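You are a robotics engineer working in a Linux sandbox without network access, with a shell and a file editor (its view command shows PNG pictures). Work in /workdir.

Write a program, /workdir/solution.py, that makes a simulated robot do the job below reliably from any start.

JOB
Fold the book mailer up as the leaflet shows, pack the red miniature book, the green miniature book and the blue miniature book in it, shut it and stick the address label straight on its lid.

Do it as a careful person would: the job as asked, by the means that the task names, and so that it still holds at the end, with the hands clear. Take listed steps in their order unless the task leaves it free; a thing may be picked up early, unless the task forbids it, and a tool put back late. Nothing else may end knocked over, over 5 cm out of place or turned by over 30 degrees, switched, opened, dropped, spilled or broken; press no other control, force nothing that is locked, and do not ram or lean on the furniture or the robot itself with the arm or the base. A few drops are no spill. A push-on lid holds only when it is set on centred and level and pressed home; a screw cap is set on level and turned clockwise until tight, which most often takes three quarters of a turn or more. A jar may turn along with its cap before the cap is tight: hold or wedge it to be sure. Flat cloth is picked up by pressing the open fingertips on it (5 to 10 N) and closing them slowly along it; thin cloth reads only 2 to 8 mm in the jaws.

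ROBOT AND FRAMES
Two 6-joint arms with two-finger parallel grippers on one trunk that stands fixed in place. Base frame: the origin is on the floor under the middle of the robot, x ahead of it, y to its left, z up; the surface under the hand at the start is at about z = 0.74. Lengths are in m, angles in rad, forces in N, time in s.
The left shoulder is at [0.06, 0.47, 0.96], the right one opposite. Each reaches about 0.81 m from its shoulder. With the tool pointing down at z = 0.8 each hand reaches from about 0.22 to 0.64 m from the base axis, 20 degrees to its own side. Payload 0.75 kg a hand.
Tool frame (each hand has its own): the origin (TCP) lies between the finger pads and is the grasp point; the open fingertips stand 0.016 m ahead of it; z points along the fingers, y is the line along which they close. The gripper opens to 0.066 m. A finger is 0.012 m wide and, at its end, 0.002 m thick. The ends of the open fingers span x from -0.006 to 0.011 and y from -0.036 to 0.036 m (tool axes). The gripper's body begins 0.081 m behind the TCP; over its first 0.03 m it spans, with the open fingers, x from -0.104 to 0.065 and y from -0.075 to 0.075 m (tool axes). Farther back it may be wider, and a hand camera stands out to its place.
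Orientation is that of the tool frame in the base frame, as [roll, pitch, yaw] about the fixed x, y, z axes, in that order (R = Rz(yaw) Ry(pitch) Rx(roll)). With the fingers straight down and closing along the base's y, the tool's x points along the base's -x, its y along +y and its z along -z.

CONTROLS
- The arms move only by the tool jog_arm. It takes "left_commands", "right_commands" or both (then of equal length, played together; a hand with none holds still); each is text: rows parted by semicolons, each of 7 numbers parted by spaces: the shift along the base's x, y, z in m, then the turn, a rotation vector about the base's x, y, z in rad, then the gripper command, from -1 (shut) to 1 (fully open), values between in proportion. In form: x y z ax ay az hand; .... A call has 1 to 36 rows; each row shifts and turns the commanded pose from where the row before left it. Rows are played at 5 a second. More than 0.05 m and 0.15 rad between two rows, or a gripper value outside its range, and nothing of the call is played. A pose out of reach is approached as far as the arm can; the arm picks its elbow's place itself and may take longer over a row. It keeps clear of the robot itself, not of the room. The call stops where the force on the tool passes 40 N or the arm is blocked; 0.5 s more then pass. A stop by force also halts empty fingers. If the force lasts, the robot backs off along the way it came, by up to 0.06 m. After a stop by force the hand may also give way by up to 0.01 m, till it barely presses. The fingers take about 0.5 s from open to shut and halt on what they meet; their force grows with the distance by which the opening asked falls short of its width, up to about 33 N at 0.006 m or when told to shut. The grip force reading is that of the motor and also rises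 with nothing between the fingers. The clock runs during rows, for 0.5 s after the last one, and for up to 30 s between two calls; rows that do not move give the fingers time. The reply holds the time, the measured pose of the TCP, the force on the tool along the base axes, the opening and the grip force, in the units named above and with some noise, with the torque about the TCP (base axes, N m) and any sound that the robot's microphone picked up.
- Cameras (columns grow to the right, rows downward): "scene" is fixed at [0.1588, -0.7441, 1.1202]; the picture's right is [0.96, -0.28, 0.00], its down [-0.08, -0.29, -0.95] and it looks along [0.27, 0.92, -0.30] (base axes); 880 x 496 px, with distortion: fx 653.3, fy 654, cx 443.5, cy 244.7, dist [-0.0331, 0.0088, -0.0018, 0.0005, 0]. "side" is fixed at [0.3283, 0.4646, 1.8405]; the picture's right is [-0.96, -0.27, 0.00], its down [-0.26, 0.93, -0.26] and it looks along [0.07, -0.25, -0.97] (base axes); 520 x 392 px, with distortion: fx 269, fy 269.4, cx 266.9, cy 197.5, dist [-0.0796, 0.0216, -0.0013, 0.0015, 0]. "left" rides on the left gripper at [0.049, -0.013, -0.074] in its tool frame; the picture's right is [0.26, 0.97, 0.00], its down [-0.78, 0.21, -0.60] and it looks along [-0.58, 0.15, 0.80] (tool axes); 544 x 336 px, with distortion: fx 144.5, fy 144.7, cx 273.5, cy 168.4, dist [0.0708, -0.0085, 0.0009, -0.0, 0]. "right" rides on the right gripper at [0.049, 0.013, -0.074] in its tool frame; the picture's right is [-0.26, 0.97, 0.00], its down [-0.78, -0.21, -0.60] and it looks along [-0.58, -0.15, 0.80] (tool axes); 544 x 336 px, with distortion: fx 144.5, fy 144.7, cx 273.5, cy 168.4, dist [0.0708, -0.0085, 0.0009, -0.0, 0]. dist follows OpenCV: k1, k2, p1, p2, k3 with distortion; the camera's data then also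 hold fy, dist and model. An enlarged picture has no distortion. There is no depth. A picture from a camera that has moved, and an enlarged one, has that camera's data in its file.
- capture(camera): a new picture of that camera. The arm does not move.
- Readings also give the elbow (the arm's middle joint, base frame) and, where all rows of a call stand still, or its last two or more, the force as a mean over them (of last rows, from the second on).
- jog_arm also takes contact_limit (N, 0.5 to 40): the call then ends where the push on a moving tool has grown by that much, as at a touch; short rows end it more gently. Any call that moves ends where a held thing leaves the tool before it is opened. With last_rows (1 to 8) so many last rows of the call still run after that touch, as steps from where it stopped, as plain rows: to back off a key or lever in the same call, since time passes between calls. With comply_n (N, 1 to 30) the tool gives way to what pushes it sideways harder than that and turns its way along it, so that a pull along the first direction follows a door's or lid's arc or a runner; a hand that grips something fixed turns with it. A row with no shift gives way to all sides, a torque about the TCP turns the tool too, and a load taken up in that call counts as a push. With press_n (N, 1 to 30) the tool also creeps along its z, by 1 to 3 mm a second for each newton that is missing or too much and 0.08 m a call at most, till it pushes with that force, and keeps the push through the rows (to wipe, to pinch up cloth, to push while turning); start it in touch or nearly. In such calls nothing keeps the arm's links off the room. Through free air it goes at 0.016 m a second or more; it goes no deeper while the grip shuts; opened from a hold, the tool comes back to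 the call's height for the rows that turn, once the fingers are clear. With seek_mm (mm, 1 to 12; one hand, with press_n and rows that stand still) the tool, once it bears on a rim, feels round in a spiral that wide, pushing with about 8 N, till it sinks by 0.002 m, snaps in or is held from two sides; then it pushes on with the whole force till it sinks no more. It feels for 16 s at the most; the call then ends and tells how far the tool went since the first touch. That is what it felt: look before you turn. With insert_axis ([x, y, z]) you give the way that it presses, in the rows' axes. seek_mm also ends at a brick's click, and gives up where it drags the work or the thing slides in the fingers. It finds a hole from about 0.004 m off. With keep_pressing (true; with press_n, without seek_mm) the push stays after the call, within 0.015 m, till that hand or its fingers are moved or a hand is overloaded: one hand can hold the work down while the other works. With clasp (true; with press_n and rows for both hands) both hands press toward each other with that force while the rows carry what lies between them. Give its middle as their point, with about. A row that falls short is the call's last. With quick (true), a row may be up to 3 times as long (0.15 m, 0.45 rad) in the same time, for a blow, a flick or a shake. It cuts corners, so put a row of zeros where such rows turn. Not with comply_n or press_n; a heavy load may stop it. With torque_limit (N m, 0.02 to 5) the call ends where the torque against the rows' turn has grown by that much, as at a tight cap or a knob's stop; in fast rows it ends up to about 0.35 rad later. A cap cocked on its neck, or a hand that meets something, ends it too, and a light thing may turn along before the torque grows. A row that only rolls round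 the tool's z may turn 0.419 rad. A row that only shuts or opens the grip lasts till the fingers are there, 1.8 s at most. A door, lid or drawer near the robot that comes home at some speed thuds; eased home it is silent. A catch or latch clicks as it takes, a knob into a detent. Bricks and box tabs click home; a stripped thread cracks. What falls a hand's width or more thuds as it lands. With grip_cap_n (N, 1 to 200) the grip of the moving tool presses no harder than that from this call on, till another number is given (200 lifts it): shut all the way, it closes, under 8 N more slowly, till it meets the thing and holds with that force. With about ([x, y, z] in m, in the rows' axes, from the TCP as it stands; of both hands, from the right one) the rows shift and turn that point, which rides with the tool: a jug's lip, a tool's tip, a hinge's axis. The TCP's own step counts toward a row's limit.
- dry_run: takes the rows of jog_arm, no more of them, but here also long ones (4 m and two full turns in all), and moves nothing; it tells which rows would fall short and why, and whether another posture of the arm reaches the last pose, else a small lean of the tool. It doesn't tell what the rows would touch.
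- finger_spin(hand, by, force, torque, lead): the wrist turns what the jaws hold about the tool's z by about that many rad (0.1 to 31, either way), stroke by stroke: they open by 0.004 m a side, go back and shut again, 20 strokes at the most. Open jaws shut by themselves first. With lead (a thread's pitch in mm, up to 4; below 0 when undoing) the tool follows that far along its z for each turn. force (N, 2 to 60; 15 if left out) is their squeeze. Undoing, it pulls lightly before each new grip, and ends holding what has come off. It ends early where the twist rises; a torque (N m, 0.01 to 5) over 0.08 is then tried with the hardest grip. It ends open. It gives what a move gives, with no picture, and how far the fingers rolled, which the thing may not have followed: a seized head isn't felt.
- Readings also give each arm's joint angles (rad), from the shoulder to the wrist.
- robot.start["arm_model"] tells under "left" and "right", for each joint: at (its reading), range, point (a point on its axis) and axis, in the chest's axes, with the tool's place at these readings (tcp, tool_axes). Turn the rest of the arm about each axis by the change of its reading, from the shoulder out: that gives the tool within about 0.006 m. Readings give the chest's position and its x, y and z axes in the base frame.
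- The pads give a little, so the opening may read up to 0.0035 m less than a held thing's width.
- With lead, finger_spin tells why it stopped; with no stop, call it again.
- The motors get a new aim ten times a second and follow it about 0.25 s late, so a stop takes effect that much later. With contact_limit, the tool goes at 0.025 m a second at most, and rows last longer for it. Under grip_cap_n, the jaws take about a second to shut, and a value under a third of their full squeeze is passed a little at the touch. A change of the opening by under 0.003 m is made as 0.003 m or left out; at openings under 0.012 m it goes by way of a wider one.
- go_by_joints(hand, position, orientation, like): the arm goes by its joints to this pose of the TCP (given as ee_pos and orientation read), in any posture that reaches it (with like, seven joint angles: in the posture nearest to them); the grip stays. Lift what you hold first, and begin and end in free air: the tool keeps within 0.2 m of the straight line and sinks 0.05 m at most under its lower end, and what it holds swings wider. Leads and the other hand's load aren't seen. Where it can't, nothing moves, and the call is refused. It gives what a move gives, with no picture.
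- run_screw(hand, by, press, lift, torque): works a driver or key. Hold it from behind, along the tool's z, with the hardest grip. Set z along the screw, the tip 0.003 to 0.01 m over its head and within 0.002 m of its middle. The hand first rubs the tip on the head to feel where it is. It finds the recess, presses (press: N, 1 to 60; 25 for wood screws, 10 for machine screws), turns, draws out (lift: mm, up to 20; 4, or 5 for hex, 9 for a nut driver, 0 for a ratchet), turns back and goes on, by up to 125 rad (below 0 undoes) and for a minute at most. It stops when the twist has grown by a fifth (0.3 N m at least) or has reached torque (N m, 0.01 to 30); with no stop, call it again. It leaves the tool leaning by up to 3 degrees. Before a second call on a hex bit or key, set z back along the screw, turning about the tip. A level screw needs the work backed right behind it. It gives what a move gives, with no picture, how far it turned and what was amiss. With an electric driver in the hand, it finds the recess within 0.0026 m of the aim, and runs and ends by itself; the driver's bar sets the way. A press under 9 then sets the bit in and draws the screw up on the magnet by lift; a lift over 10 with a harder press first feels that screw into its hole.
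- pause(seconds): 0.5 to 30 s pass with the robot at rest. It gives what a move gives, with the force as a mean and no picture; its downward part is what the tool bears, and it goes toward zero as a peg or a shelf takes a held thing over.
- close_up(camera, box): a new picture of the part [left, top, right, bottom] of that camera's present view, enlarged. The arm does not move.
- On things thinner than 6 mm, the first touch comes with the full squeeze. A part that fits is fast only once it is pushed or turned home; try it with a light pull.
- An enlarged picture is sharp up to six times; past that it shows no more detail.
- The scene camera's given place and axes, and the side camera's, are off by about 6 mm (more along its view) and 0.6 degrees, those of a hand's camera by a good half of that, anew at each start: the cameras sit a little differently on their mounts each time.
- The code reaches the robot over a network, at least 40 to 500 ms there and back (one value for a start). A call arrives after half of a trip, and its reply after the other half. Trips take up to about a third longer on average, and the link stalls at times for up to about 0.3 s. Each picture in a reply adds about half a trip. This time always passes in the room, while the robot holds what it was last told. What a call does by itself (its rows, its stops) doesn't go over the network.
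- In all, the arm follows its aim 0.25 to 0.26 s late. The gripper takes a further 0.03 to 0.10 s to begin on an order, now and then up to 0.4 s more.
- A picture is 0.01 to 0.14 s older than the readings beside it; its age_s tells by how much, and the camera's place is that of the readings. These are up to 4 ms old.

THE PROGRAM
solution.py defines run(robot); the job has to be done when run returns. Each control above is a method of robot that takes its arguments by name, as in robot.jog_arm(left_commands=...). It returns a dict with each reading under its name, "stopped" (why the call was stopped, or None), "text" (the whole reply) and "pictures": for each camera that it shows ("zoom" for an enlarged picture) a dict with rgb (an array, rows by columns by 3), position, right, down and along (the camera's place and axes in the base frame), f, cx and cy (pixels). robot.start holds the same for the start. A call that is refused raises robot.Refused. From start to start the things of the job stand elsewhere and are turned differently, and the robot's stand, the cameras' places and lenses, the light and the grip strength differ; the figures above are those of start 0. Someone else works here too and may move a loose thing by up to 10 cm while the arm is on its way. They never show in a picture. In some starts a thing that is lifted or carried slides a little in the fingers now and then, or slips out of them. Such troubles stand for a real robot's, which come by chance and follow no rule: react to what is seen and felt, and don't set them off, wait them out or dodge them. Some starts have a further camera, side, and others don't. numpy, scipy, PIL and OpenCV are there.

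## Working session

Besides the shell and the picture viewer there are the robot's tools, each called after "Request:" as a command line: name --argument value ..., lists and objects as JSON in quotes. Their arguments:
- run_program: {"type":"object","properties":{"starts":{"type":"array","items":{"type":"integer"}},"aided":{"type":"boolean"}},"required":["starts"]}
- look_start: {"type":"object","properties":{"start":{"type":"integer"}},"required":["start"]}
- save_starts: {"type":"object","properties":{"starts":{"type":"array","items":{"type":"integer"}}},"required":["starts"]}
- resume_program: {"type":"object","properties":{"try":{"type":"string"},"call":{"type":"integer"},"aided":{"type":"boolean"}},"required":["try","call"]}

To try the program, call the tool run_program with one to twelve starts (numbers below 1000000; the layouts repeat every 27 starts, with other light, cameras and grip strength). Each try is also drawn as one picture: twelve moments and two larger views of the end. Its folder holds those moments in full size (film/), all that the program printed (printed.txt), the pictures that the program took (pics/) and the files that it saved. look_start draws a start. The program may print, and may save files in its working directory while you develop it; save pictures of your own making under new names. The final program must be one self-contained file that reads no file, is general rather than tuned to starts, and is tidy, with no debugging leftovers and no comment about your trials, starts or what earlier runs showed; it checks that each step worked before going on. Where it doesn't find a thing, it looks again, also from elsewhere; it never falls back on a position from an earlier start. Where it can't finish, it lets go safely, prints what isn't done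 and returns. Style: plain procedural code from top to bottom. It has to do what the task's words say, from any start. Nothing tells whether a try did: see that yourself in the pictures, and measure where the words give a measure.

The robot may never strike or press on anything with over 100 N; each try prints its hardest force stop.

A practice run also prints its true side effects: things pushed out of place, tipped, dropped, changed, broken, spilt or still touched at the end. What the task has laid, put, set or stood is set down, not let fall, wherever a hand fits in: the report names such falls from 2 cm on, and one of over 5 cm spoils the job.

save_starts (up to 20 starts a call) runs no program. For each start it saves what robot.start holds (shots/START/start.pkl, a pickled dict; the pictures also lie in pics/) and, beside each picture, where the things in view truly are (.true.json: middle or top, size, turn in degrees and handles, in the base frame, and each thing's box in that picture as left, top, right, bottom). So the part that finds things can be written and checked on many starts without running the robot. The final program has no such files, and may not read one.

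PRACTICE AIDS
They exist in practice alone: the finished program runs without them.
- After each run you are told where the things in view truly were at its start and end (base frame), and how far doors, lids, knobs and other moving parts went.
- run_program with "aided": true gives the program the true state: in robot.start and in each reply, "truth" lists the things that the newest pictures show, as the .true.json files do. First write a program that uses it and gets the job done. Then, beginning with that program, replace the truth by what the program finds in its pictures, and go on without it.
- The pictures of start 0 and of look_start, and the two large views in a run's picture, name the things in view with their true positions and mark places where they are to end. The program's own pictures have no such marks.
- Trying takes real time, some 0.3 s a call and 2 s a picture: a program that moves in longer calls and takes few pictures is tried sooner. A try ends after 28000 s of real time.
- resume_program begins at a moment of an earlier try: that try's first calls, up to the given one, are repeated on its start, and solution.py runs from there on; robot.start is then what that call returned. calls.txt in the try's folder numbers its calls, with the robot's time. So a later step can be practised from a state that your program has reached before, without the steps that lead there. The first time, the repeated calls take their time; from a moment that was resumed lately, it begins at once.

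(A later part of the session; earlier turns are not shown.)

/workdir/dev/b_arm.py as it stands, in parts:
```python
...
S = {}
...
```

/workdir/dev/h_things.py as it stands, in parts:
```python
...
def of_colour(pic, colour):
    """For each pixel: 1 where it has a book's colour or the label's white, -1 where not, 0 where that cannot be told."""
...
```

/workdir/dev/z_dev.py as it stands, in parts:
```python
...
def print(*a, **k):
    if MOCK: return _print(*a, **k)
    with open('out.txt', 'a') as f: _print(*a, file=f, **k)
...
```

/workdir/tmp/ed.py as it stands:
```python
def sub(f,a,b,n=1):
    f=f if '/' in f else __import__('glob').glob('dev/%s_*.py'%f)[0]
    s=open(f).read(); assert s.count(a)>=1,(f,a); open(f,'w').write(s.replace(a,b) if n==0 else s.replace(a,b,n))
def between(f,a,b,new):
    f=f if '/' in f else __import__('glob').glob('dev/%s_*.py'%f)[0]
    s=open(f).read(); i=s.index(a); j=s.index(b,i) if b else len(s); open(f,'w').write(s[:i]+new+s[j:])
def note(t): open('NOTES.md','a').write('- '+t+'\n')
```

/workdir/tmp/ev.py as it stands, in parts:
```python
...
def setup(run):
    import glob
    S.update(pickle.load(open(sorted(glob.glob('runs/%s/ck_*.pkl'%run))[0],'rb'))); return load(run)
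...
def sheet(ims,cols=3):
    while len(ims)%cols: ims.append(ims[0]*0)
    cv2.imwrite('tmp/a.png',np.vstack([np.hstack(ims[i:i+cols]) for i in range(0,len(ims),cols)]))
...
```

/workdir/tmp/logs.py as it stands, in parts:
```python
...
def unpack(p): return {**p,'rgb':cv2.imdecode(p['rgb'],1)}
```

Request:
resume_program --try "135_start174" --call 681 --aided true

```text
start 174: the program ran to its end; ended at 1435 s after 108 calls; force stops 0; side effects: none; picture: runs/142_start174/film.png
truly, at the start (base frame, m): book mailer middle [0.306, -0.029, 0.741], turned -104.0 degrees; miniature book middle [0.358, 0.368, 0.76], turned -66.0 degrees; book mailer inside top [0.31, -0.029, 0.743], turned -104.0 degrees; miniature book middle [0.454, 0.417, 0.76], turned -63.0 degrees; miniature book middle [0.549, 0.467, 0.76], turned -60.0 degrees; address label middle [0.257, -0.362, 0.815], turned -73.0 degrees; book board middle [0.454, 0.417, 0.746], turned -63.0 degrees; book mailer left inner wall middle [0.356, 0.169, 0.741], turned to -0.0 degrees (shut 90.0, open 0.0); book mailer front wall middle [0.226, -0.009, 0.741], turned to 0.0 degrees (shut 90.0, open 0.0); book mailer left wall top middle [0.347, 0.136, 0.741], turned to -0.0 degrees (shut 90.0, open 0.0); book mailer back wall middle [0.387, -0.049, 0.741], turned to -0.0 degrees (shut 90.0, open 0.0); book mailer right outer wall middle [0.274, -0.16, 0.741], turned to -0.0 degrees (shut 90.0, open 0.0); book mailer right front ear middle [0.198, -0.128, 0.741], turned to -0.0 degrees (shut 90.0, open 0.0); book mailer left front ear middle [0.257, 0.11, 0.741], turned to -0.0 degrees (shut 90.0, open 0.0); book mailer left outer wall middle [0.339, 0.103, 0.741], turned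 to -0.0 degrees (shut 90.0, open 0.0); book mailer right back ear middle [0.356, -0.167, 0.741], turned to 0.0 degrees (shut 90.0, open 0.0)
truly, at the end (base frame, m): book mailer middle [0.366, 0.022, 0.741], turned -90.0 degrees; miniature book middle [0.373, -0.037, 0.751], turned 91.0 degrees; book mailer inside top [0.37, 0.022, 0.743], turned -90.0 degrees; miniature book middle [0.37, 0.076, 0.751], turned 88.0 degrees; miniature book middle [0.365, 0.02, 0.751], turned 89.0 degrees; address label middle [0.363, 0.015, 0.804], turned -93.0 degrees; book mailer left wall top middle [0.367, 0.122, 0.804], turned to 94.6 degrees (shut 90.0, open 0.0); book mailer right wall top middle [0.366, -0.079, 0.804], turned to 92.0 degrees (shut 90.0, open 0.0); book mailer left outer wall middle [0.367, 0.125, 0.773], turned to 89.6 degrees (shut 90.0, open 0.0); book mailer left lid wing middle [0.368, 0.114, 0.779], turned to 89.0 degrees (shut 90.0, open 0.0); book mailer left front ear middle [0.338, 0.122, 0.772], turned to 89.5 degrees (shut 90.0, open 0.0); book mailer right outer wall middle [0.366, -0.082, 0.773], turned to 89.6 degrees (shut 90.0, open 0.0); book mailer left inner wall middle [0.367, 0.118, 0.773], turned to 84.7 degrees (shut 90.0, open 0.0); book mailer right lid wing middle [0.368, -0.07, 0.779], turned to 90.4 degrees (shut 90.0, open 0.0); book mailer right front ear middle [0.337, -0.078, 0.772], turned to 90.0 degrees (shut 90.0, open 0.0); book mailer right inner wall middle [0.366, -0.075, 0.774], turned to 87.4 degrees (shut 90.0, open 0.0)
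truly, parts that move: book mailer left inner wall turns from 90 (shut) to 0 (open) degrees: -0 at the start, -0 to 110.1 on the way, 84.7 at the end; book mailer front wall turns from 90 (shut) to 0 (open) degrees: 0 at the start, 0 to 160.6 on the way, 89.2 at the end; book mailer left wall top turns from 90 (shut) to 0 (open) degrees: -0 at the start, -0.4 to 94.9 on the way, 94.6 at the end; book mailer back wall turns from 90 (shut) to 0 (open) degrees: -0 at the start, -0 to 92.4 on the way, 91.2 at the end; book mailer right outer wall turns from 90 (shut) to 0 (open) degrees: -0 at the start, -0.3 to 90.5 on the way, 89.6 at the end; book mailer right front ear turns from 90 (shut) to 0 (open) degrees: -0 at the start, -76.3 to 172 on the way, 90 at the end; book mailer left front ear turns from 90 (shut) to 0 (open) degrees: -0 at the start, -76.3 to 172 on the way, 89.5 at the end; book mailer left outer wall turns from 90 (shut) to 0 (open) degrees: -0 at the start, -0.7 to 90.7 on the way, 89.6 at the end
```

```bash
cd /workdir && cut -c1-150 runs/142_start174/out.txt | tail -70
```

```text
   TEXT 688 ["right hand out of reach, approached as far as the arm can: row 4 (row 4: the arm would meet the robot's body; short by 0"]
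   STOP 688 take_label:2332 the right hand falls short {'right': 4} ('r', [616, -178, 78], [1.0, -3.1, 4.2], [-59, 26, 122, 13, 86, -83])
   688 2388 | r [615.9, -178.2, 77.7] aim [615.9, -178.2, 77.7] g24.0 F[3, 1, 4] dq[0.0, 0.0, 0.0, 0.0, 0.0, 0.0]
trying to stick the label on: the right hand falls short
    ~ 695 look_afresh m[0,1,0] n464 s0.82 tilt0 L85 LW83 RW84 | e[1,-1,0] LW=89(-6) RW=90(-6)
>> stick the label on #2 [695, 1240s] 367,19,-90 B91 F88 LW83 L85 RW84 T88
   plan label_stances right 31 None
   696 2388 | r [590.9, -167.1, 142.6] aim [591.1, -167.9, 143.0] g66.0 F[-4, -5, -2] dq[0.0, 0.5, -0.2, 0.2, 0.1, -0.2]
   label grip 176 -0.21
   698 2388 | r [558.5, -102.6, 81.8] aim [557.0, -103.2, 81.7] g24.5 F[-1, -8, 5] dq[-0.4, 0.2, -0.3, 0.0, 0.3, -0.1]
   699 2388 | r [557.1, -102.9, 81.2] aim [557.0, -103.2, 81.7] g24.5 F[3, 11, -8] dq[-0.1, 0.2, -0.2, 0.1, 0.1, 0.0]
   700 2388 | r [553.3, -133.0, 73.8] aim [554.5, -134.4, 75.0] g24.5 F[2, 10, -9] dq[0.1, 0.2, -0.3, 0.3, -0.1, -0.1]
   701 2388 | r [554.5, -134.4, 75.1] aim [554.5, -134.4, 75.0] g24.5 F[1, 9, -9] dq[0.0, -0.2, 0.1, -0.0, -0.1, 0.1]
   702 2388 | r [555.4, -134.5, 105.0] aim [554.5, -134.4, 105.0] g0.0 F[1, 8, -9] dq[-0.3, 0.0, -0.1, 0.1, 0.0, 0.1]
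   703 2388 | r [555.1, -135.7, 136.0] aim [554.5, -134.4, 135.0] g0.0 F[1, 8, -8] dq[-0.4, -0.2, 0.3, 0.1, 0.0, -0.1]
   704 2390 | r [27.4, -31.7, 125.1] aim [26.0, -31.5, 125.0] g0.0 F[7, -6, 4] dq[-0.2, -0.1, 0.2, -0.2, 0.1, -0.2]
   705 2392 | l [11.1, -0.3, 160.2] aim [10.0, -0.0, 160.0] g66.0 F[12, -6, -2] dq[0.0, -0.2, 0.4, -0.2, -0.1, 0.1]
    ~ 707 stick_label/lay_label/c m[0,1,0] n249 s0.89  | e[1,0,0] L=91(-6) RW=90(-6)
   708 2394 | r [27.5, -31.9, 105.1] aim [26.0, -31.5, 105.0] g0.0 F[6, -6, 6] dq[-0.1, -0.4, 0.3, -0.3, -0.4, 0.2]
   709 2395 | r [26.7, -31.1, 105.4] aim [26.0, -31.5, 105.0] g0.0 F[6, -6, 6] dq[-0.1, 0.0, 0.2, 0.3, 0.3, -0.4]
   710 2395 | r [26.5, -30.9, 104.7] aim [26.0, -31.5, 105.0] g0.0 F[7, -6, 5] dq[-0.1, 0.2, 0.1, 0.3, 0.3, -0.4]
   711 2395 | r [25.3, -31.6, 104.5] aim [26.0, -31.5, 105.0] g0.0 F[1, -1, -8] dq[0.0, 0.1, -0.2, -0.2, -0.1, 0.2]
   label seen None
    label [ 383.1 -108.    75. ] 17.3 0
trying to stick the label on: the label is not in the hand
    ~ 726 look_afresh m[0,-1,0] n465 s0.84 tilt0 L85 LW69 RW79 | e[1,-1,0] LW=89(-20) RW=90(-12)
>> stick the label on #3 [726, 1301s] 367,19,-90 B91 F88 LW69 L85 RW79 T88
   plan label_stances right 31 None
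    ~ 729 stick_label/label_on_lid m[0,0,0] n445 s0.91  | e[1,-1,0] L=91(-6) RW=90(-12)
   label seen None
    label [ 387.6 -107.1   75. ] 14.1 0
   733 2388 | r [320.1, -50.0, 245.1] aim [319.1, -48.3, 242.8] g66.0 F[-4, 7, 1] dq[-0.1, -0.7, 0.2, 0.2, 0.1, -0.3]
   735 2388 | r [388.9, -129.4, 145.4] aim [387.3, -129.6, 143.0] g66.0 F[-5, 7, 2] dq[-0.3, -1.1, 0.4, -0.1, -0.1, -0.2]
   label grip 182 -0.26
   737 2388 | r [447.1, -126.4, 83.2] aim [445.2, -127.5, 83.3] g24.2 F[-3, -4, 4] dq[-0.2, -0.0, -0.3, -0.2, 0.1, 0.2]
   738 2388 | r [445.6, -127.5, 82.4] aim [445.2, -127.5, 83.3] g24.2 F[3, 4, 4] dq[-0.2, 0.3, -0.1, 0.0, -0.0, -0.2]
   739 2388 | r [445.3, -127.1, 83.5] aim [445.2, -127.5, 83.3] g24.2 F[3, 4, -10] dq[0.0, -0.3, 0.1, 0.0, -0.2, 0.2]
   740 2388 | r [416.2, -135.8, 75.9] aim [415.4, -135.6, 75.0] g24.2 F[3, 4, 3] dq[-0.2, -0.4, 0.2, -0.1, -0.0, 0.2]
   741 2388 | r [415.6, -134.3, 73.3] aim [415.4, -135.6, 75.0] g24.2 F[-2, -5, 5] dq[0.2, 0.6, -0.5, 0.0, 0.1, 0.0]
   742 2388 | r [416.7, -133.9, 75.6] aim [415.4, -135.6, 75.0] g24.2 F[3, 5, -9] dq[-0.1, -0.4, -0.1, -0.0, 0.0, 0.1]
   743 2388 | r [415.5, -134.3, 75.9] aim [415.4, -135.6, 75.0] g24.2 F[3, 4, 3] dq[-0.1, -0.3, 0.0, 0.3, 0.0, -0.3]
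   744 2388 | r [415.1, -135.0, 105.1] aim [415.4, -135.6, 105.0] g0.0 F[1, 5, -10] dq[0.2, 0.1, -0.2, 0.0, 0.2, -0.0]
   745 2388 | r [415.0, -134.6, 134.9] aim [415.4, -135.6, 135.0] g0.0 F[3, 5, -9] dq[0.3, 0.3, -0.3, 0.1, 0.2, -0.2]
   746 2390 | r [27.4, -33.2, 124.1] aim [26.0, -31.5, 125.0] g0.0 F[6, -6, 4] dq[-0.1, -0.2, 0.2, -0.6, -0.1, 0.3]
   747 2392 | l [11.8, -1.0, 160.7] aim [10.0, -0.0, 160.0] g66.0 F[13, -7, -1] dq[0.1, -0.3, 0.4, -0.1, 0.2, -0.0]
    ~ 749 stick_label/lay_label/c m[-1,0,0] n166 s0.85  | e[0,-1,0] L=91(-6) RW=90(-12)
   750 2394 | r [26.6, -33.8, 104.7] aim [26.0, -31.5, 105.0] g0.0 F[6, -6, 5] dq[0.1, -0.1, 0.3, -0.2, 0.1, 0.5]
   751 2395 | r [25.4, -31.6, 104.3] aim [26.0, -31.5, 105.0] g0.0 F[6, -7, 3] dq[0.1, 0.0, -0.1, -0.1, -0.3, 0.0]
   752 2395 | r [25.8, -31.6, 104.2] aim [26.0, -31.5, 105.0] g0.0 F[-1, 0, 3] dq[-0.0, 0.3, -0.1, -0.0, 0.3, -0.2]
   753 2395 | r [26.6, -31.7, 102.5] aim [26.0, -31.5, 105.0] g0.0 F[-6, 6, -8] dq[0.0, 0.2, 0.1, 0.1, -0.1, -0.1]
   label seen [8.  4.3 0.1]
    label [ 8.9  2.7 94. ] 0.3 21
   label held (np.float64(184.15755015927826), array([ 18.5, -36.1]))
   756 2398 | l [39.2, 29.6, 120.9] aim [40.0, 30.0, 120.0] g0.0 F[-11, 10, -3] dq[0.0, -0.0, -0.1, 0.4, 0.2, -0.6]
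   757 2399 | r [23.6, -32.3, 105.4] aim [23.5, -32.1, 105.0] g0.0 F[5, -7, 6] dq[0.1, -0.1, 0.3, 0.5, -0.1, -0.3]
   758 2401 | r [23.8, -31.3, 88.5] aim [23.5, -32.1, 88.0] g0.0 F[5, -6, 7] dq[-0.1, -0.0, 0.0, 0.1, 0.0, -0.1]
   759 2402 | r [23.1, -33.1, 88.5] aim [23.5, -32.1, 88.0] g0.0 F[4, -4, 5] dq[0.1, -0.1, -0.0, -0.2, -0.0, -0.0]
   760 2402 | r [22.8, -32.7, 88.8] aim [23.5, -32.1, 88.0] g0.0 F[4, -4, 3] dq[0.1, -0.0, -0.0, 0.1, 0.1, 0.0]
   761 2403 | l [-4.8, 30.9, 69.0] aim [-3.0, 32.0, 66.0] g0.0 F[0, -1, 4] dq[0.3, -0.3, 0.1, -0.6, -0.1, 0.7]
   762 2405 | l [-5.0, 30.6, 67.7] aim [-3.0, 32.0, 65.0] g0.0 F[3, -1, 14] dq[0.1, -0.3, 0.0, 0.5, -0.0, -0.3]
   763 2406 | r [62.9, -32.7, 90.2] aim [62.1, -32.2, 93.8] g12.5 F[-6, 7, -9] dq[-0.1, 0.3, -0.0, -0.3, -0.2, 0.3]
   764 2407 | r [82.2, -32.8, 127.6] aim [82.1, -32.2, 130.8] g12.5 F[-6, 7, -9] dq[-0.0, 0.4, -0.2, -0.4, -0.1, 0.2]
   765 2408 | l [-4.4, 28.2, 101.4] aim [-4.6, 30.0, 105.0] g0.0 F[-1, 1, -8] dq[0.0, 0.3, 0.1, 0.5, 0.1, -1.0]
    ~ 769 stick_label/label_on_lid m[0,0,0] n425 s0.89  | e[1,-1,0] L=92(-6) LW=89(-21) RW=90(-12)
   label seen [ 6.6 -2.1 -2.4]
    label [ 6.4 -2.2 64. ] -2.8 3
    ~ 784 stick_label/label_on_lid m[0,0,0] n431 s0.89  | e[1,-1,0] L=92(-6) RW=90(-12)
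   label seen [ 6.  -2.1 -2.1]
    label [ 5.7 -3.  64. ] -2.7 3
    ~ 789 stick_label m[0,0,0] n475 s0.81 L85 | e[1,-1,0] LW=89(-21) RW=90(-12)
```

```bash
cd /workdir && head -14 runs/142_start174/out.txt | cut -c1-200; ls runs/142_start174/pics | head -30; grep -n "label" runs/135_start174/out.txt | head -20 | cut -c1-160; grep -n "see_label\|find_label" dev/*.py; grep -n "^def find_rectangle" -A50 dev/*.py
```

```text
>> stick the label on [681, 1216s] 366,19,-90 B92 F88 LW90 L85 RW90 T90
   plan label_stances right 31 None
   682 2388 | r [545.2, -154.0, 140.7] aim [547.0, -153.8, 143.0] g66.0 F[-2, -2, 1] dq[0.2, 0.4, 0.3, 0.3, -0.4, -0.0]
   label grip 194 -0.59
   684 2388 | r [637.3, -173.5, 93.2] aim [636.8, -172.7, 93.8] g24.0 F[-8, -5, 3] dq[0.0, -0.2, 0.2, -0.3, -0.4, 0.1]
   685 2388 | r [637.5, -172.5, 93.3] aim [636.8, -172.7, 93.8] g24.0 F[-7, -4, 2] dq[0.0, 0.2, -0.2, -0.1, 0.1, 0.1]
   686 2388 | r [636.1, -173.2, 96.1] aim [636.8, -172.7, 93.8] g24.0 F[8, 4, -7] dq[-0.0, -0.6, 0.3, -0.0, 0.2, -0.2]
   687 2388 | r [635.9, -173.0, 94.5] aim [636.8, -172.7, 93.8] g24.0 F[-6, -4, 5] dq[0.1, -0.3, 0.2, -0.0, -0.1, 0.0]
   TEXT 688 ["right hand out of reach, approached as far as the arm can: row 4 (row 4: the arm would meet the robot's body; short by 0"]
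   STOP 688 take_label:2332 the right hand falls short {'right': 4} ('r', [616, -178, 78], [1.0, -3.1, 4.2], [-59, 26, 122, 13, 86, -83])
   688 2388 | r [615.9, -178.2, 77.7] aim [615.9, -178.2, 77.7] g24.0 F[3, 1, 4] dq[0.0, 0.0, 0.0, 0.0, 0.0, 0.0]
trying to stick the label on: the right hand falls short
    ~ 695 look_afresh m[0,1,0] n464 s0.82 tilt0 L85 LW83 RW84 | e[1,-1,0] LW=89(-6) RW=90(-6)
>> stick the label on #2 [695, 1240s] 367,19,-90 B91 F88 LW83 L85 RW84 T88
741_zoom.json
741_zoom.png
743_right.json
743_right.png
754_zoom.json
754_zoom.png
755_zoom.json
755_zoom.png
757_right.json
757_right.png
767_zoom.json
767_zoom.png
768_right.json
768_right.png
773_left.json
773_left.png
774_left.json
774_left.png
786_zoom.json
786_zoom.png
787_zoom.json
787_zoom.png
789_zoom.json
789_zoom.png
790_zoom.json
790_zoom.png
791_left.json
791_left.png
792_left.json
792_left.png
155:>> stick the label on [681, 1215s] 366,19,-90 B92 F88 LW90 L85 RW90 T90
156:   plan label_stances right 31 None
157:   label grip 194 -0.59
159:   STOP 688 take_label:2332 the right hand falls short {'right': 4} ('r', [616, -179, 78], [0.9, -1.3, 3.2], [-59, 26, 123, 13, 85, -83])
160:trying to stick the label on: the right hand falls short
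162:>> stick the label on #2 [695, 1241s] 367,19,-90 B91 F88 LW83 L85 RW84 T88
163:   plan label_stances right 31 None
164:trying to stick the label on: the label is out of reach
166:>> stick the label on #3 [703, 1257s] 367,19,-90 B91 F88 LW66 L85 RW79 T88
167:   plan label_stances right 31 None
168:   label grip 179 -0.21
169:    ~ 721 stick_label/lay_label/c m[-1,0,0] n178 s0.92  | e[0,0,0] L=91(-6) RW=90(-12)
170:   label seen [ 6.5  1.  -1.1]
171:    label [ 7.9 -0.6 94. ] -0.7 21
172:   label held (np.float64(181.59686939004186), array([ 21.6, -36.5]))
173:    ~ 739 stick_label/label_on_lid m[1,0,0] n421 s0.90  | e[1,-1,0] L=92(-6) RW=90(-12)
174:   label seen [ 6.3 -1.7 -1.5]
175:    label [ 5.6 -1.8 64. ] -1.9 3
176:    ~ 754 stick_label/label_on_lid m[0,0,0] n430 s0.90  | e[1,-1,0] RW=90(-12)
177:   label seen [ 6.2 -1.6 -1.2]
dev/n_label.py:13:def see_label(pic, middle, reach):
dev/n_label.py:23:def find_label():
dev/n_label.py:26:        if see_label(look('right'), (0.36, -0.33), 0.2):
dev/n_label.py:48:        find_label()
dev/n_label.py:51:    if not see_label(look('right'), place[:2], 0.13):
dev/n_label.py:52:        find_label()
dev/y_run.py:97:    find_label()
dev/h_things.py:53:def find_rectangle(pics, colour, size, surface, middle, reach, yaws=ANY_TURN):
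dev/h_things.py-54-    """Place (x, y, turn) of a rectangle of a colour on a surface within reach of a point, or None."""
dev/h_things.py-55-    views = [(pic, of_colour(pic, colour)) for pic in pics]
dev/h_things.py-56-    place, score = find_shape(views, [CORNERS * size * MM], surface, np.subtract(middle, reach), np.add(middle, reach), 3 * MM, yaws)
dev/h_things.py-57-    place, share = refine_rectangle(views, size, place, surface)
dev/h_things.py-58-    return place if score > 0.6 and share > 0.4 else None
--
dev/z_dev.py:98:def find_rectangle(pics, colour, size, z, middle, reach, *yaws):
dev/z_dev.py-99-    place = _find_rectangle(pics, colour, size, z, middle, reach, *yaws)
dev/z_dev.py-100-    if np.max(reach) > 0.03: log('find', pics, colour=colour, z=z(np.array(middle, float))[2], middle=middle, reach=reach, result=place)
dev/z_dev.py-101-    return place
dev/z_dev.py-102-def seen_names(): return {pname(t) for t in S.get('truth', []) if t['name'].startswith('book mailer') and 'centre' in t}
dev/z_dev.py-103-def seek(name):
dev/z_dev.py-104-    o, B = box_frame(); R, t = panel_frames(S['folds'])[name]; x = o + B @ (R @ np.r_[LOCAL[name], 0] * MM + t)
dev/z_dev.py-105-    for cam in ['side', name.split()[0] if name.split()[0] in HANDS else 'scene']:
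dev/z_dev.py-106-        if name not in seen_names(): look(cam, x + 0.02 * np.r_[np.eye(3), -np.eye(3)])
dev/z_dev.py-107-def aided(): return bool(S['robot'].start.get('truth')) or bool(S.get('truth'))
dev/z_dev.py-108-def report(views, loose, fit):
dev/z_dev.py-109-    import traceback
dev/z_dev.py-110-    caller = '/'.join(x.name for x in traceback.extract_stack() if x.name not in ('report', 'locate', 'run', 'work', '<module>') and 'solution' in x.filename).replace('/confirm', '/c')
dev/z_dev.py-111-    moved = np.r_[about_z(S['box'][2])[:2, :2].T @ (fit[0] - S['box'])[:2] * 1000, np.degrees(fit[0][2] - S['box'][2])]
dev/z_dev.py-112-    text = '    ~ %d %s m%s n%d s%.2f %s' % (NCALL[0], caller[-24:], moved.round().astype(int).tolist(), fit[2], fit[3], ' '.join('%s%.0f' % (abbr(k), fit[1][k]) for l in loose for k in (riders(l) if 'outer' in l else [l])))
dev/z_dev.py-113-    true = None
dev/z_dev.py-114-    if aided():
dev/z_dev.py-115-        if len(seen_names()) < 6: look('side' if 'side' in S['lens'] else 'scene')
dev/z_dev.py-116-        keep = S['folds']; S['folds'] = fit[1]; true = true_state(); S['folds'] = keep
dev/z_dev.py-117-        e = np.r_[about_z(true[0][2])[:2, :2].T @ (fit[0] - true[0])[:2] * 1000, np.degrees(fit[0][2] - true[0][2])]
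dev/z_dev.py-118-        text += ' | e%s %s' % (e.round().astype(int).tolist(), ' '.join('%s=%.0f(%+.0f)' % (abbr(k), true[1][k], v - true[1][k]) for k, v in fit[1].items() if (k in seen_names() or k == 'base') and abs(v - true[1][k]) > (14 if k.split()[0] in HANDS and wall_closed(k.split()[0]) and 'wing' not in k else 6)))
dev/z_dev.py-119-    print(text.replace(', ', ','))
dev/z_dev.py-120-    log('locate', [v['pic'] for v in views], loose=loose, true=true, seen=seen_names(), fit=fit, pinch=dict(S['pinch']))
dev/z_dev.py-121-def abbr(k): return 'tilt' if k == 'base' else ''.join(w[0] for w in k.split()).upper()
dev/z_dev.py-122-def true_books():
dev/z_dev.py-123-    if MOCK or not aided(): return ''
dev/z_dev.py-124-    T = {tuple(np.round(t['centre'], 2)): t for t in S['truth'] if t['name'] == 'miniature book'}.values(); box = true_state()[0]; o, B = box_frame(box)
dev/z_dev.py-125-    return [[*((mapped(t['centre']) - o) @ B * 1000).round().astype(int).tolist(), round((t['yaw'] - np.degrees(S['gauge'][1][2] - S['gauge'][0][2] + box[2]) + 90) % 180 - 90)] for t in T if np.linalg.norm(mapped(t['centre']) - o) < .12]
dev/z_dev.py-126-
dev/z_dev.py-127-def probe(label, hand):
dev/z_dev.py-128-    if MOCK or not aided(): return
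dev/z_dev.py-129-    S['truth'] = []; look(hand)
dev/z_dev.py-130-    for c in [hand + ' top', hand + ' inner', 'back']: seek(c)
dev/z_dev.py-131-    T = {pname(t): t['now'] for t in S['truth'] if t['name'].startswith('book mailer') and 'now' in t}
dev/z_dev.py-132-    print('   ?', label, ' '.join('%s%.1f' % (abbr(k), v) for k, v in sorted(T.items()) if k in ('back', 'front') or k.startswith(hand) and 'wing' not in k), tip(hand).round().astype(int).tolist(), 'g%.1f' % jaws(hand))
```

```bash
cd /workdir && ls runs/135_start174/pics | head -30 | tr '\n' ' '; ls runs/135_start174 | head -40 | tr '\n' ' '; sed -n 85,125p dev/y_run.py; sed -n 1,60p dev/h_things.py; grep -n "^def log" -A12 dev/z_dev.py
```

```text
000_left.json 000_left.png 000_right.json 000_right.png 000_scene.json 000_scene.png 000_side.json 000_side.png 003_scene.json 003_scene.png 004_right.json 004_right.png 005_left.json 005_left.png 006_side.json 006_side.png 010_left.json 010_left.png 011_right.json 011_right.png 015_left.json 015_left.png 016_right.json 016_right.png 020_left.json 020_left.png 021_right.json 021_right.png 025_left.json 025_left.png calls.txt ck_033.pkl ck_083.pkl ck_164.pkl ck_185.pkl ck_218.pkl ck_250.pkl ck_262.pkl ck_273.pkl ck_304.pkl ck_324.pkl ck_333.pkl ck_344.pkl ck_381.pkl ck_438.pkl ck_458.pkl ck_496.pkl ck_551.pkl ck_575.pkl ck_597.pkl ck_681.pkl ck_695.pkl ck_703.pkl film film.png log.pkl out.txt pics printed.txt solution.py     return locate(*loose)


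def start_job(robot):
    S.clear()
    S.update(things={}, folds={}, swept=set(), packed={}, pressed=dict(left=0, right=0, back=0, lid=0), labelled=False,
             wall=NEAREST_WALL, doubted=NOWHERE)
    start_arms(robot)
    start_cameras(robot.start)
    survey()
    set_gauge()  # DEV
    S['nearest'] = S['box'][0] - 0.05
    find_label()
    find_books(COLOURS)
    note_board()


def work():
    """Do step after step, each a few times if need be, till the job is done."""
    tries = {}
    while next_step():
        name, step, *arguments = next_step()
        tries[name] = tries.get(name, 0) + 1
        if tries[name] > TRIES:
            raise Trouble('could not ' + name)
        announce(name, tries[name])  # DEV
        print(name)  # TIDY
        try:
            step(*arguments)
            S['doubted'] = NOWHERE
        except (Trouble, S['robot'].Refused) as trouble:
            print('trying to %s: %s' % (name, trouble))
            stand_back()
            look_afresh()


def not_done():
    """What is left of the job, in words."""
    parts = [('fold the mailer up', all(map(wall_closed, HANDS))), *[('pack the %s book' % colour, colour in S['packed']) for colour in COLOURS],
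             ('shut the lid', lid_shut()), ('stick the label on', S['labelled'])]
    return ', '.join(part for part, done in parts if not done)


# ---------------------------------------------------------------- finding the books and the label

BOOK = np.array([54.0, 78.0, 16.0])
LABEL = np.array([60.0, 80.0])
BOARD_HEIGHT, FEEDER_HEIGHT = 12 * MM, 75 * MM
COLOURS = ('red', 'green', 'blue')
ANY_TURN = np.radians(np.arange(-180, 0, 5))
CORNERS = np.array([(1, 1), (-1, 1), (-1, -1), (1, -1)]) / 2


def of_colour(pic, colour):
    """For each pixel: 1 where it has a book's colour or the label's white, -1 where not, 0 where that cannot be told."""
    bright, warm, yellow = colours(pic)
    if colour == 'white':
        grey = cv2.GaussianBlur(pic['rgb'].min(2).astype('f4'), (0, 0), 0.7)
        table = np.percentile(grey[(np.abs(warm) < 0.025) & (np.abs(yellow) < 0.03) & (bright > 40)], 70)
        match = np.minimum((grey / table - 1.4) / 0.3, (0.03 - yellow) / 0.04)
    else:
        match = {'red': warm - 0.45, 'green': np.minimum(-0.17 - warm, yellow + 0.15), 'blue': -0.25 - yellow}[colour] / 0.12
    match = cv2.morphologyEx(np.clip(match, -1, 1).astype('f4'), cv2.MORPH_CLOSE, np.ones((5, 5)))
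    if colour == 'white':
        return match * (arm_depth(pic) > 1)
    patches = cv2.morphologyEx(((match > 0.1) & (bright > 16)).astype('u1'), cv2.MORPH_CLOSE, np.ones((13, 13)))
    for outline in cv2.findContours(patches, cv2.RETR_EXTERNAL, cv2.CHAIN_APPROX_SIMPLE)[0]:
        cv2.fillConvexPoly(patches, cv2.convexHull(outline), 1)
    match = np.where(cv2.erode(patches, np.ones((3, 3))), np.maximum(match, 0.7), match)
    return np.where((arm_depth(pic) > 1) & (bright > 24), match, np.maximum(match, 0))


def refine_rectangle(views, size, place, surface):
    """Fit a rectangle on a surface closely to views (picture, likeness): its place, and the share of its edge that was seen."""
    corners = CORNERS * size * MM
    edge = np.concatenate([a + np.linspace(0.08, 0.92, 16)[:, None] * (b - a) for a, b in zip(corners, np.roll(corners, -1, 0))])
    out = np.repeat([(0, 1), (-1, 0), (0, -1), (1, 0)], 16, 0)
    distance = np.linalg.norm(surface(place[:2]) - camera_pose(views[0][0])[0])
    steps = np.array([MM, MM, 0.025])

    def contrast(x, width, images):
        halo, (x, y, yaw) = 4 * MM * np.tanh(x[3] / 4), place + x[:3] * steps
        points = surface(np.stack([edge + (halo - width) * out, edge + (halo + width) * out]) @ about_z(yaw)[:2, :2].T + [x, y])
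        return sum(np.subtract(*sample_at(pic, image, points)) for pic, image in images) / 2

    x = np.zeros(4)
    for width in (4 * MM, 2 * MM):
        blurred = [(pic, cv2.GaussianBlur(image, (0, 0), 0.7 * width * pic['f'] / distance)) for pic, image in views]
        x = minimize(lambda x: -contrast(x, width, blurred).mean(), x, method='Nelder-Mead',
                     options=dict(initial_simplex=x + np.eye(5, 4) * width / MM, xatol=0.05, fatol=1e-4)).x
    return place + x[:3] * steps, np.mean(contrast(x, 5 * MM, views) > 0.4)


def find_rectangle(pics, colour, size, surface, middle, reach, yaws=ANY_TURN):
    """Place (x, y, turn) of a rectangle of a colour on a surface within reach of a point, or None."""
    views = [(pic, of_colour(pic, colour)) for pic in pics]
    place, score = find_shape(views, [CORNERS * size * MM], surface, np.subtract(middle, reach), np.add(middle, reach), 3 * MM, yaws)
    place, share = refine_rectangle(views, size, place, surface)
    return place if score > 0.6 and share > 0.4 else None
82:def log(kind, pics, **more):
83-    import traceback
84-    with open('log.pkl', 'ab') as f:
85-        pickle.dump(dict(kind=kind, call=NCALL[0], pics=[packed_pic(p) for p in pics], box=S['box'], folds=dict(S['folds']), load=dict(S['load']), things=dict(S['things']),
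86-                         caller='/'.join(x.name for x in traceback.extract_stack() if x.name not in ('log', 'report', 'locate', 'run', 'work', '<module>', 'snap') and 'solution' in x.filename),
87-                         others=[t for t in S.get('truth', []) if 'mailer' not in t['name']], **more), f)
88-def snap(*cams):
89-    if MOCK: return
90-    S['truth'] = []; pics = [look(c) for c in cams]; log('snap', pics)
91-    for t in {t['name']: t for t in S['truth'] if t['name'] == 'address label' and aided()}.values():
92-        o, B = own_side('right'); print('    label', B.T @ (mapped(t['centre']) - o) * 1000, round(t['yaw'] - np.degrees(S['gauge'][1][2] - S['gauge'][0][2] + S['box'][2]), 1), t['tilt'])
93-_look = look; _locate = locate; _find_rectangle = find_rectangle
94-def locate(*loose, **more):
```

View /workdir/runs/142_start174/film.png

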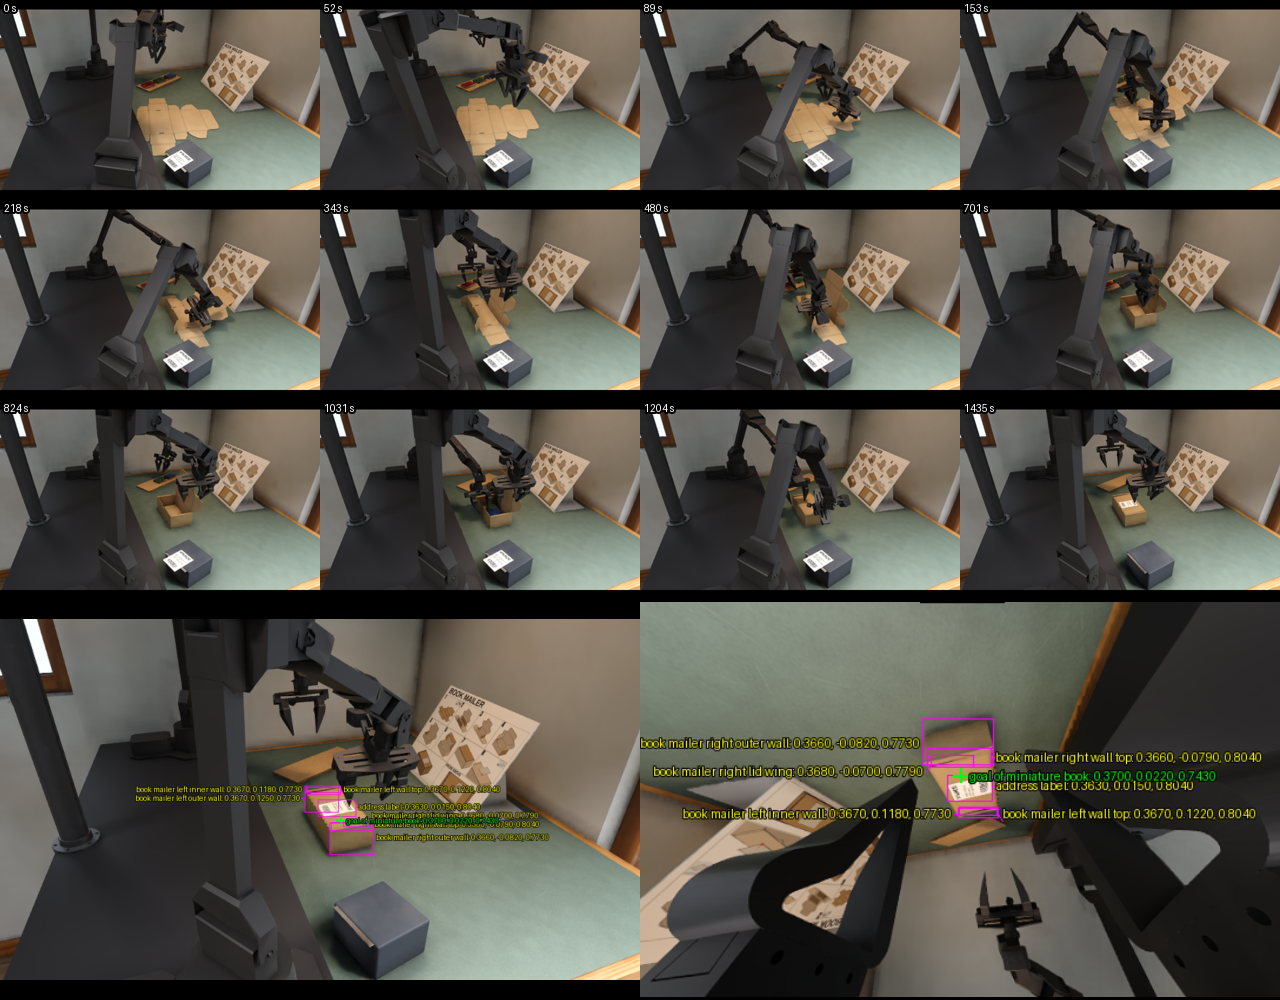

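```bash
cd /workdir && grep -n "^def packed_pic" -A12 dev/z_dev.py; grep -n "^def colours" -A14 dev/*.py;  grep -n "^def find_shape" -A32 dev/*.py; ls tmp/*.py exp/*.py *.py | tr '\n' ' '; grep -ln "'find'" tmp/*.py *.py
```

```text
81:def packed_pic(pic): return {k: (cv2.imencode('.png', v)[1] if k == 'rgb' else v) for k, v in pic.items() if k not in ('card', 'redness', 'light')}
82-def log(kind, pics, **more):
83-    import traceback
84-    with open('log.pkl', 'ab') as f:
85-        pickle.dump(dict(kind=kind, call=NCALL[0], pics=[packed_pic(p) for p in pics], box=S['box'], folds=dict(S['folds']), load=dict(S['load']), things=dict(S['things']),
86-                         caller='/'.join(x.name for x in traceback.extract_stack() if x.name not in ('log', 'report', 'locate', 'run', 'work', '<module>', 'snap') and 'solution' in x.filename),
87-                         others=[t for t in S.get('truth', []) if 'mailer' not in t['name']], **more), f)
88-def snap(*cams):
89-    if MOCK: return
90-    S['truth'] = []; pics = [look(c) for c in cams]; log('snap', pics)
91-    for t in {t['name']: t for t in S['truth'] if t['name'] == 'address label' and aided()}.values():
92-        o, B = own_side('right'); print('    label', B.T @ (mapped(t['centre']) - o) * 1000, round(t['yaw'] - np.degrees(S['gauge'][1][2] - S['gauge'][0][2] + S['box'][2]), 1), t['tilt'])
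93-_look = look; _locate = locate; _find_rectangle = find_rectangle
dev/e_cam.py:55:def colours(pic, blur=0.7):
dev/e_cam.py-56-    """Brightness, and how much redder and how much less blue than the bare table each pixel is."""
dev/e_cam.py-57-    red, green, blue = cv2.split(cv2.GaussianBlur(pic['rgb'].astype('f4'), (0, 0), blur))
dev/e_cam.py-58-    warm, yellow = S['tint'].get(pic['camera'], (0, 0))
dev/e_cam.py-59-    return np.maximum(red, np.maximum(green, blue)), (red - green) / (red + green + 10) - warm, (green - blue) / (green + blue + 10) - yellow
dev/e_cam.py-60-
dev/e_cam.py-61-
dev/e_cam.py-62-def card_or_table(pic):
dev/e_cam.py-63-    """For each pixel: 1 for card, -1 for the table, 0 where it is too dark or too colourful to tell."""
dev/e_cam.py-64-    bright, warm, yellow = colours(pic, 1.0)
dev/e_cam.py-65-    sure = np.clip((bright - 30) / 25, 0, 1) * np.clip((0.22 - yellow) / 0.05, 0, 1) * np.clip((0.2 - np.abs(warm - 0.05)) / 0.04, 0, 1)
dev/e_cam.py-66-    return np.clip((warm - CARD_WARMER / 2) / 0.03, -1, 1) * sure
dev/e_cam.py-67-
dev/e_cam.py-68-
dev/e_cam.py-69-def arm_depth(pic):
dev/e_cam.py:135:def find_shape(views, outlines, surface, low, high, cell, yaws):
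dev/e_cam.py-136-    """Where between two corners outlines on a surface best match views (picture, likeness): place and score."""
dev/e_cam.py-137-    radius = int(max(np.linalg.norm(outline, axis=1).max() for outline in outlines) / cell) + 6
dev/e_cam.py-138-    x, y = np.meshgrid(*[np.arange(a - radius * cell, b + (radius + 1) * cell, cell) for a, b in zip(low, high)])
dev/e_cam.py-139-    total = sum(sample_at(pic, likeness, surface(np.dstack([x, y]))) for pic, likeness in views).astype('f4')
dev/e_cam.py-140-    best = (-np.inf, None)
dev/e_cam.py-141-    for yaw in yaws:
dev/e_cam.py-142-        shape = np.zeros((2 * radius + 1,) * 2, 'u1')
dev/e_cam.py-143-        for outline in outlines:
dev/e_cam.py-144-            corners = outline @ about_z(yaw)[:2, :2].T / cell + radius
dev/e_cam.py-145-            cv2.fillPoly(shape, [np.round(corners * 16).astype('i4')], 1, shift=4)
dev/e_cam.py-146-        template = (2.0 * shape - cv2.dilate(shape, np.ones((11, 11)))) / shape.sum()
dev/e_cam.py-147-        _, score, _, at = cv2.minMaxLoc(cv2.matchTemplate(total, template.astype('f4'), cv2.TM_CCORR))
dev/e_cam.py-148-        if score > best[0]:
dev/e_cam.py-149-            best = (score, np.array([x[0, at[0] + radius], y[at[1] + radius, 0], yaw]))
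dev/e_cam.py-150-    return best[1], best[0]
dev/e_cam.py-151-
dev/e_cam.py-152-
dev/e_cam.py-153-def edge_profile(image, x, across, span):
dev/e_cam.py-154-    """The image's values along lines across an edge, in half-pixel steps."""
dev/e_cam.py-155-    steps = np.arange(-span, span + 0.1, 0.5)
dev/e_cam.py-156-    return sample(image, x[:, None] + steps[:, None] * across[:, None], np.nan)
dev/e_cam.py-157-
dev/e_cam.py-158-
dev/e_cam.py-159-def strongest(strength, span):
dev/e_cam.py-160-    """For each line of edge strengths: where the peak lies, in pixels from the middle, and its height."""
dev/e_cam.py-161-    rows, i = np.arange(len(strength)), strength[:, 1:-1].argmax(1) + 1
dev/e_cam.py-162-    a, b, c = strength[rows, i - 1], strength[rows, i], strength[rows, i + 1]
dev/e_cam.py-163-    return (i + np.clip(0.5 * (a - c) / (a - 2 * b + c - 1e-6), -1, 1)) / 2 - span, b
dev/e_cam.py-164-
dev/e_cam.py-165-
dev/e_cam.py-166-def outline_drop(pic, x, across, span):
dev/e_cam.py-167-    """How sharply card gives way to table along lines across an edge."""
build.py exp/e1.py exp/e10.py exp/e11.py exp/e12.py exp/e13.py exp/e14.py exp/e15.py exp/e16.py exp/e17.py exp/e18.py exp/e19.py exp/e2.py exp/e20.py exp/e21.py exp/e22.py exp/e23.py exp/e24.py exp/e25.py exp/e26.py exp/e27.py exp/e28.py exp/e29.py exp/e3.py exp/e30.py exp/e31.py exp/e32.py exp/e33.py exp/e4.py exp/e5.py exp/e6.py exp/e7.py exp/e8.py exp/e9.py exp/full.py exp/peek.py exp/t.py exp/t_label.py exp/t_roll.py geo.py lib.py mock.py mont.py solution.py tidy.py tmp/big.py tmp/bk.py tmp/bk2.py tmp/books.py tmp/cal.py tmp/cal2.py tmp/col.py tmp/col2.py tmp/col3.py tmp/e1.py tmp/e2.py tmp/ed.py tmp/env.py tmp/ev.py tmp/ev2.py tmp/feas.py tmp/fr.py tmp/gather.py tmp/geo.py tmp/grips.py tmp/inview.py tmp/kin.py tmp/lab1.py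 tmp/lab2.py tmp/lay.py tmp/loc.py tmp/logs.py tmp/margins.py tmp/mont.py tmp/moves.py tmp/msk.py tmp/pnp.py tmp/q.py tmp/rec.py tmp/rim.py tmp/s1.py tmp/s2.py tmp/s3.py tmp/s4.py tmp/s5.py tmp/s6.py tmp/s7.py tmp/s8.py tmp/s9.py tmp/stay.py tmp/stiff.py tmp/sv.py tmp/t.py tmp/t1.py tmp/t2.py tmp/t3.py tmp/t4.py tmp/th.py tmp/top.py tmp/view.py tmp/wall.py tmp/bk.py
tmp/bk2.py
tmp/moves.py
tmp/wall.py
solution.py
```

```bash
cd /workdir && cat tmp/logs.py; cat tmp/bk2.py; sed -n 69,90p dev/e_cam.py
```

```text
import pickle,cv2,numpy as np
def load(run):
    out=[]
    with open('/workdir/runs/%s/log.pkl'%run,'rb') as f:
        while True:
            try: out.append(pickle.load(f))
            except EOFError: return out
def unpack(p): return {**p,'rgb':cv2.imdecode(p['rgb'],1)}
import sys; sys.argv,A=sys.argv[:1],sys.argv[1:]
__name__='x'; exec(open('/workdir/tmp/ev.py').read())
ims=[]
for run,idx in [('088_start9',[2,4]),('088_start7',[3,4])]:
    L=setup(run); F=[e for e in L if e['kind']=='find' and e['colour']=='green']
    for e in [F[i] for i in idx]:
        S.update(box=e['box'],folds=e['folds'],load=e['load'],things=e['things']); pic=unpack(e['pics'][-1])
        im=np.clip(pic['rgb'][...,::-1].astype(float)**.7*5.5,0,255).astype('u1'); l=of_colour(pic,'green')
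        ims+=[cv2.resize(x,(408,252)) for x in (im,cv2.cvtColor((l*127+128).astype('u1'),8))]
sheet(ims,4)
def arm_depth(pic):
    """For each pixel, the distance to the arms, where they are in view."""
    height, width = pic['rgb'].shape[:2]
    grid = np.stack(np.meshgrid(np.arange(1.5, width, 4), np.arange(1.5, height, 4)), -1)
    p, R = camera_pose(pic)
    middles, radii = [], []
    for hand in HANDS:
        count = 2 * len(FINGER_BALLS) if hand == pic['camera'] else None
        for column, values in zip((middles, radii), balls(hand, pic['q'][hand], pic['gap'][hand])):
            column.extend(values[:count])
    c, radii = (np.array(middles) - p) @ R, np.array(radii) * 1.1
    along = rays(pic, grid) @ c.T
    depth = np.where(((c * c).sum(1) - along ** 2 < radii ** 2) & (along > 0), along, 9).min(1).reshape(grid.shape[:2])
    return cv2.resize(cv2.erode(depth.astype('f4'), np.ones((3, 3))), (width, height), interpolation=cv2.INTER_NEAREST)


def note_arms(pic, name):
    """Note in a picture which camera took it and how the arms stood."""
    pic.update(camera=name, q=dict(S['q']), gap={hand: S['reply'][hand + '_finger_gap'] for hand in HANDS})
    if name in HANDS:
        p, R = given_pose(pic)
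        offset, axes = S['mount'][name]
```

```bash
cd /workdir && cat tmp/ev.py && python3 - <<'E'
exec(open('tmp/ed.py').read())
note('174: FALSE label detection at y=-0.53 (bare table?) in find_label/see_label -> checking (tmp/lab3.py)')
E
cat > tmp/lab3.py <<'E'
import sys; sys.argv,A=sys.argv[:1],sys.argv[1:]
__name__='x'; exec(open('/workdir/tmp/ev.py').read())
ims=[]
for run in ['135_start174']:
    L=setup(run); F=[e for e in L if e['kind']=='find' and e['colour']=='white' and 'see_label' in e['caller']]
    for e in F[:6]:
        S.update(box=e['box'],folds=e['folds'],load=e['load'],things=e['things']); pic=unpack(e['pics'][-1])
        print(e['call'],e['caller'],e['result'],e['middle'],e['reach'])
        im=pic['rgb'][...,::-1].copy(); l=of_colour(pic,'white')
        ims+=[cv2.resize(x,(408,252)) for x in (im,cv2.cvtColor((l*127+128).astype('u1'),8))]
sheet(ims,4)
E
python3 tmp/lab3.py
```

```text
exec(open('/workdir/lib.py').read()); _real=estimate if 'estimate' in globals() else None
exec(open('dev/z_dev.py').read()); print=_print
import time,sys; sys.path.insert(0,'tmp')
from logs import *
def overlay(view,place,folds,text):
    im=np.clip(view['pic']['rgb'][...,::-1].astype(float)**.7*5.5,0,255).astype('u1')
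    pts,pan,x,ac,ol=seen_edges(view,placed_frames(place,folds))
    for a,o in zip(x,ol): cv2.circle(im,tuple((a*4).round().astype(int)),4,(255,0,255) if o else (255,255,0),-1,cv2.LINE_AA,2)
    cv2.putText(im,text,(4,16),0,.5,(0,255,255),1); return cv2.resize(im,(544,336))
def setup(run):
    import glob
    S.update(pickle.load(open(sorted(glob.glob('runs/%s/ck_*.pkl'%run))[0],'rb'))); return load(run)
def views_of(e):
    S.update(box=e['box'],folds=e['folds'],load=e['load'],things=e['things'])
    return [make_view(unpack(p)) for p in e['pics']]
def sh(f): return ' '.join('%s%+.0f' % ('tilt' if k == 'base' else ''.join(w[0] for w in k.split()).upper(), v) for k, v in sorted(f.items()))
def rel(place,true): return np.r_[about_z(true[2])[:2,:2].T@(place-true)[:2]*1000,np.degrees(place[2]-true[2])]
def sheet(ims,cols=3):
    while len(ims)%cols: ims.append(ims[0]*0)
    cv2.imwrite('tmp/a.png',np.vstack([np.hstack(ims[i:i+cols]) for i in range(0,len(ims),cols)]))
if __name__=='__main__':
  run=sys.argv[1]; L=setup(run); pick=[int(a) for a in sys.argv[2:]]; ims=[]
  for i,e in enumerate(L):
    if e['kind']!='locate' or pick and i not in pick: continue
    t0=time.time(); V=views_of(e); box,tf=e['true']
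    place,f,n,share=fit_mailer(V,e['box'],e['folds'],e['loose'])
    d={k:f[k]-tf.get(k,0) for k in f if (k in e['seen'] or k=='base') and abs(f[k]-tf.get(k,0))>3.5}
    print(i,e['caller'].replace('/confirm','/c')[-26:].ljust(26),'g',rel(e['box'],box).round().astype(int),'e',rel(place,box),n,'%.2f'%share,sh(d),'%.0fs'%(time.time()-t0))
    if pick: ims+=[overlay(v,place,f,str(i)) for v in V]
  if pick: sheet(ims,2 if len(pick)<3 else 4)
29 start_job/find_label/see_label/find_rectangle [ 0.2 -0.5 -1.6] (0.36, -0.33) 0.2
683 stick_label/lay_label/take_label/see_label/find_rectangle [ 0.2 -0.6 -1.6] [ 0.2 -0.5] 0.13
697 stick_label/lay_label/take_label/see_label/find_rectangle [ 0.3 -0.6 -3.1] [ 0.2 -0.6] 0.13
705 stick_label/lay_label/take_label/see_label/find_rectangle None [ 0.3 -0.6] 0.13
707 stick_label/lay_label/take_label/find_label/see_label/find_rectangle [ 0.3 -0.4 -1.3] (0.36, -0.33) 0.2
```

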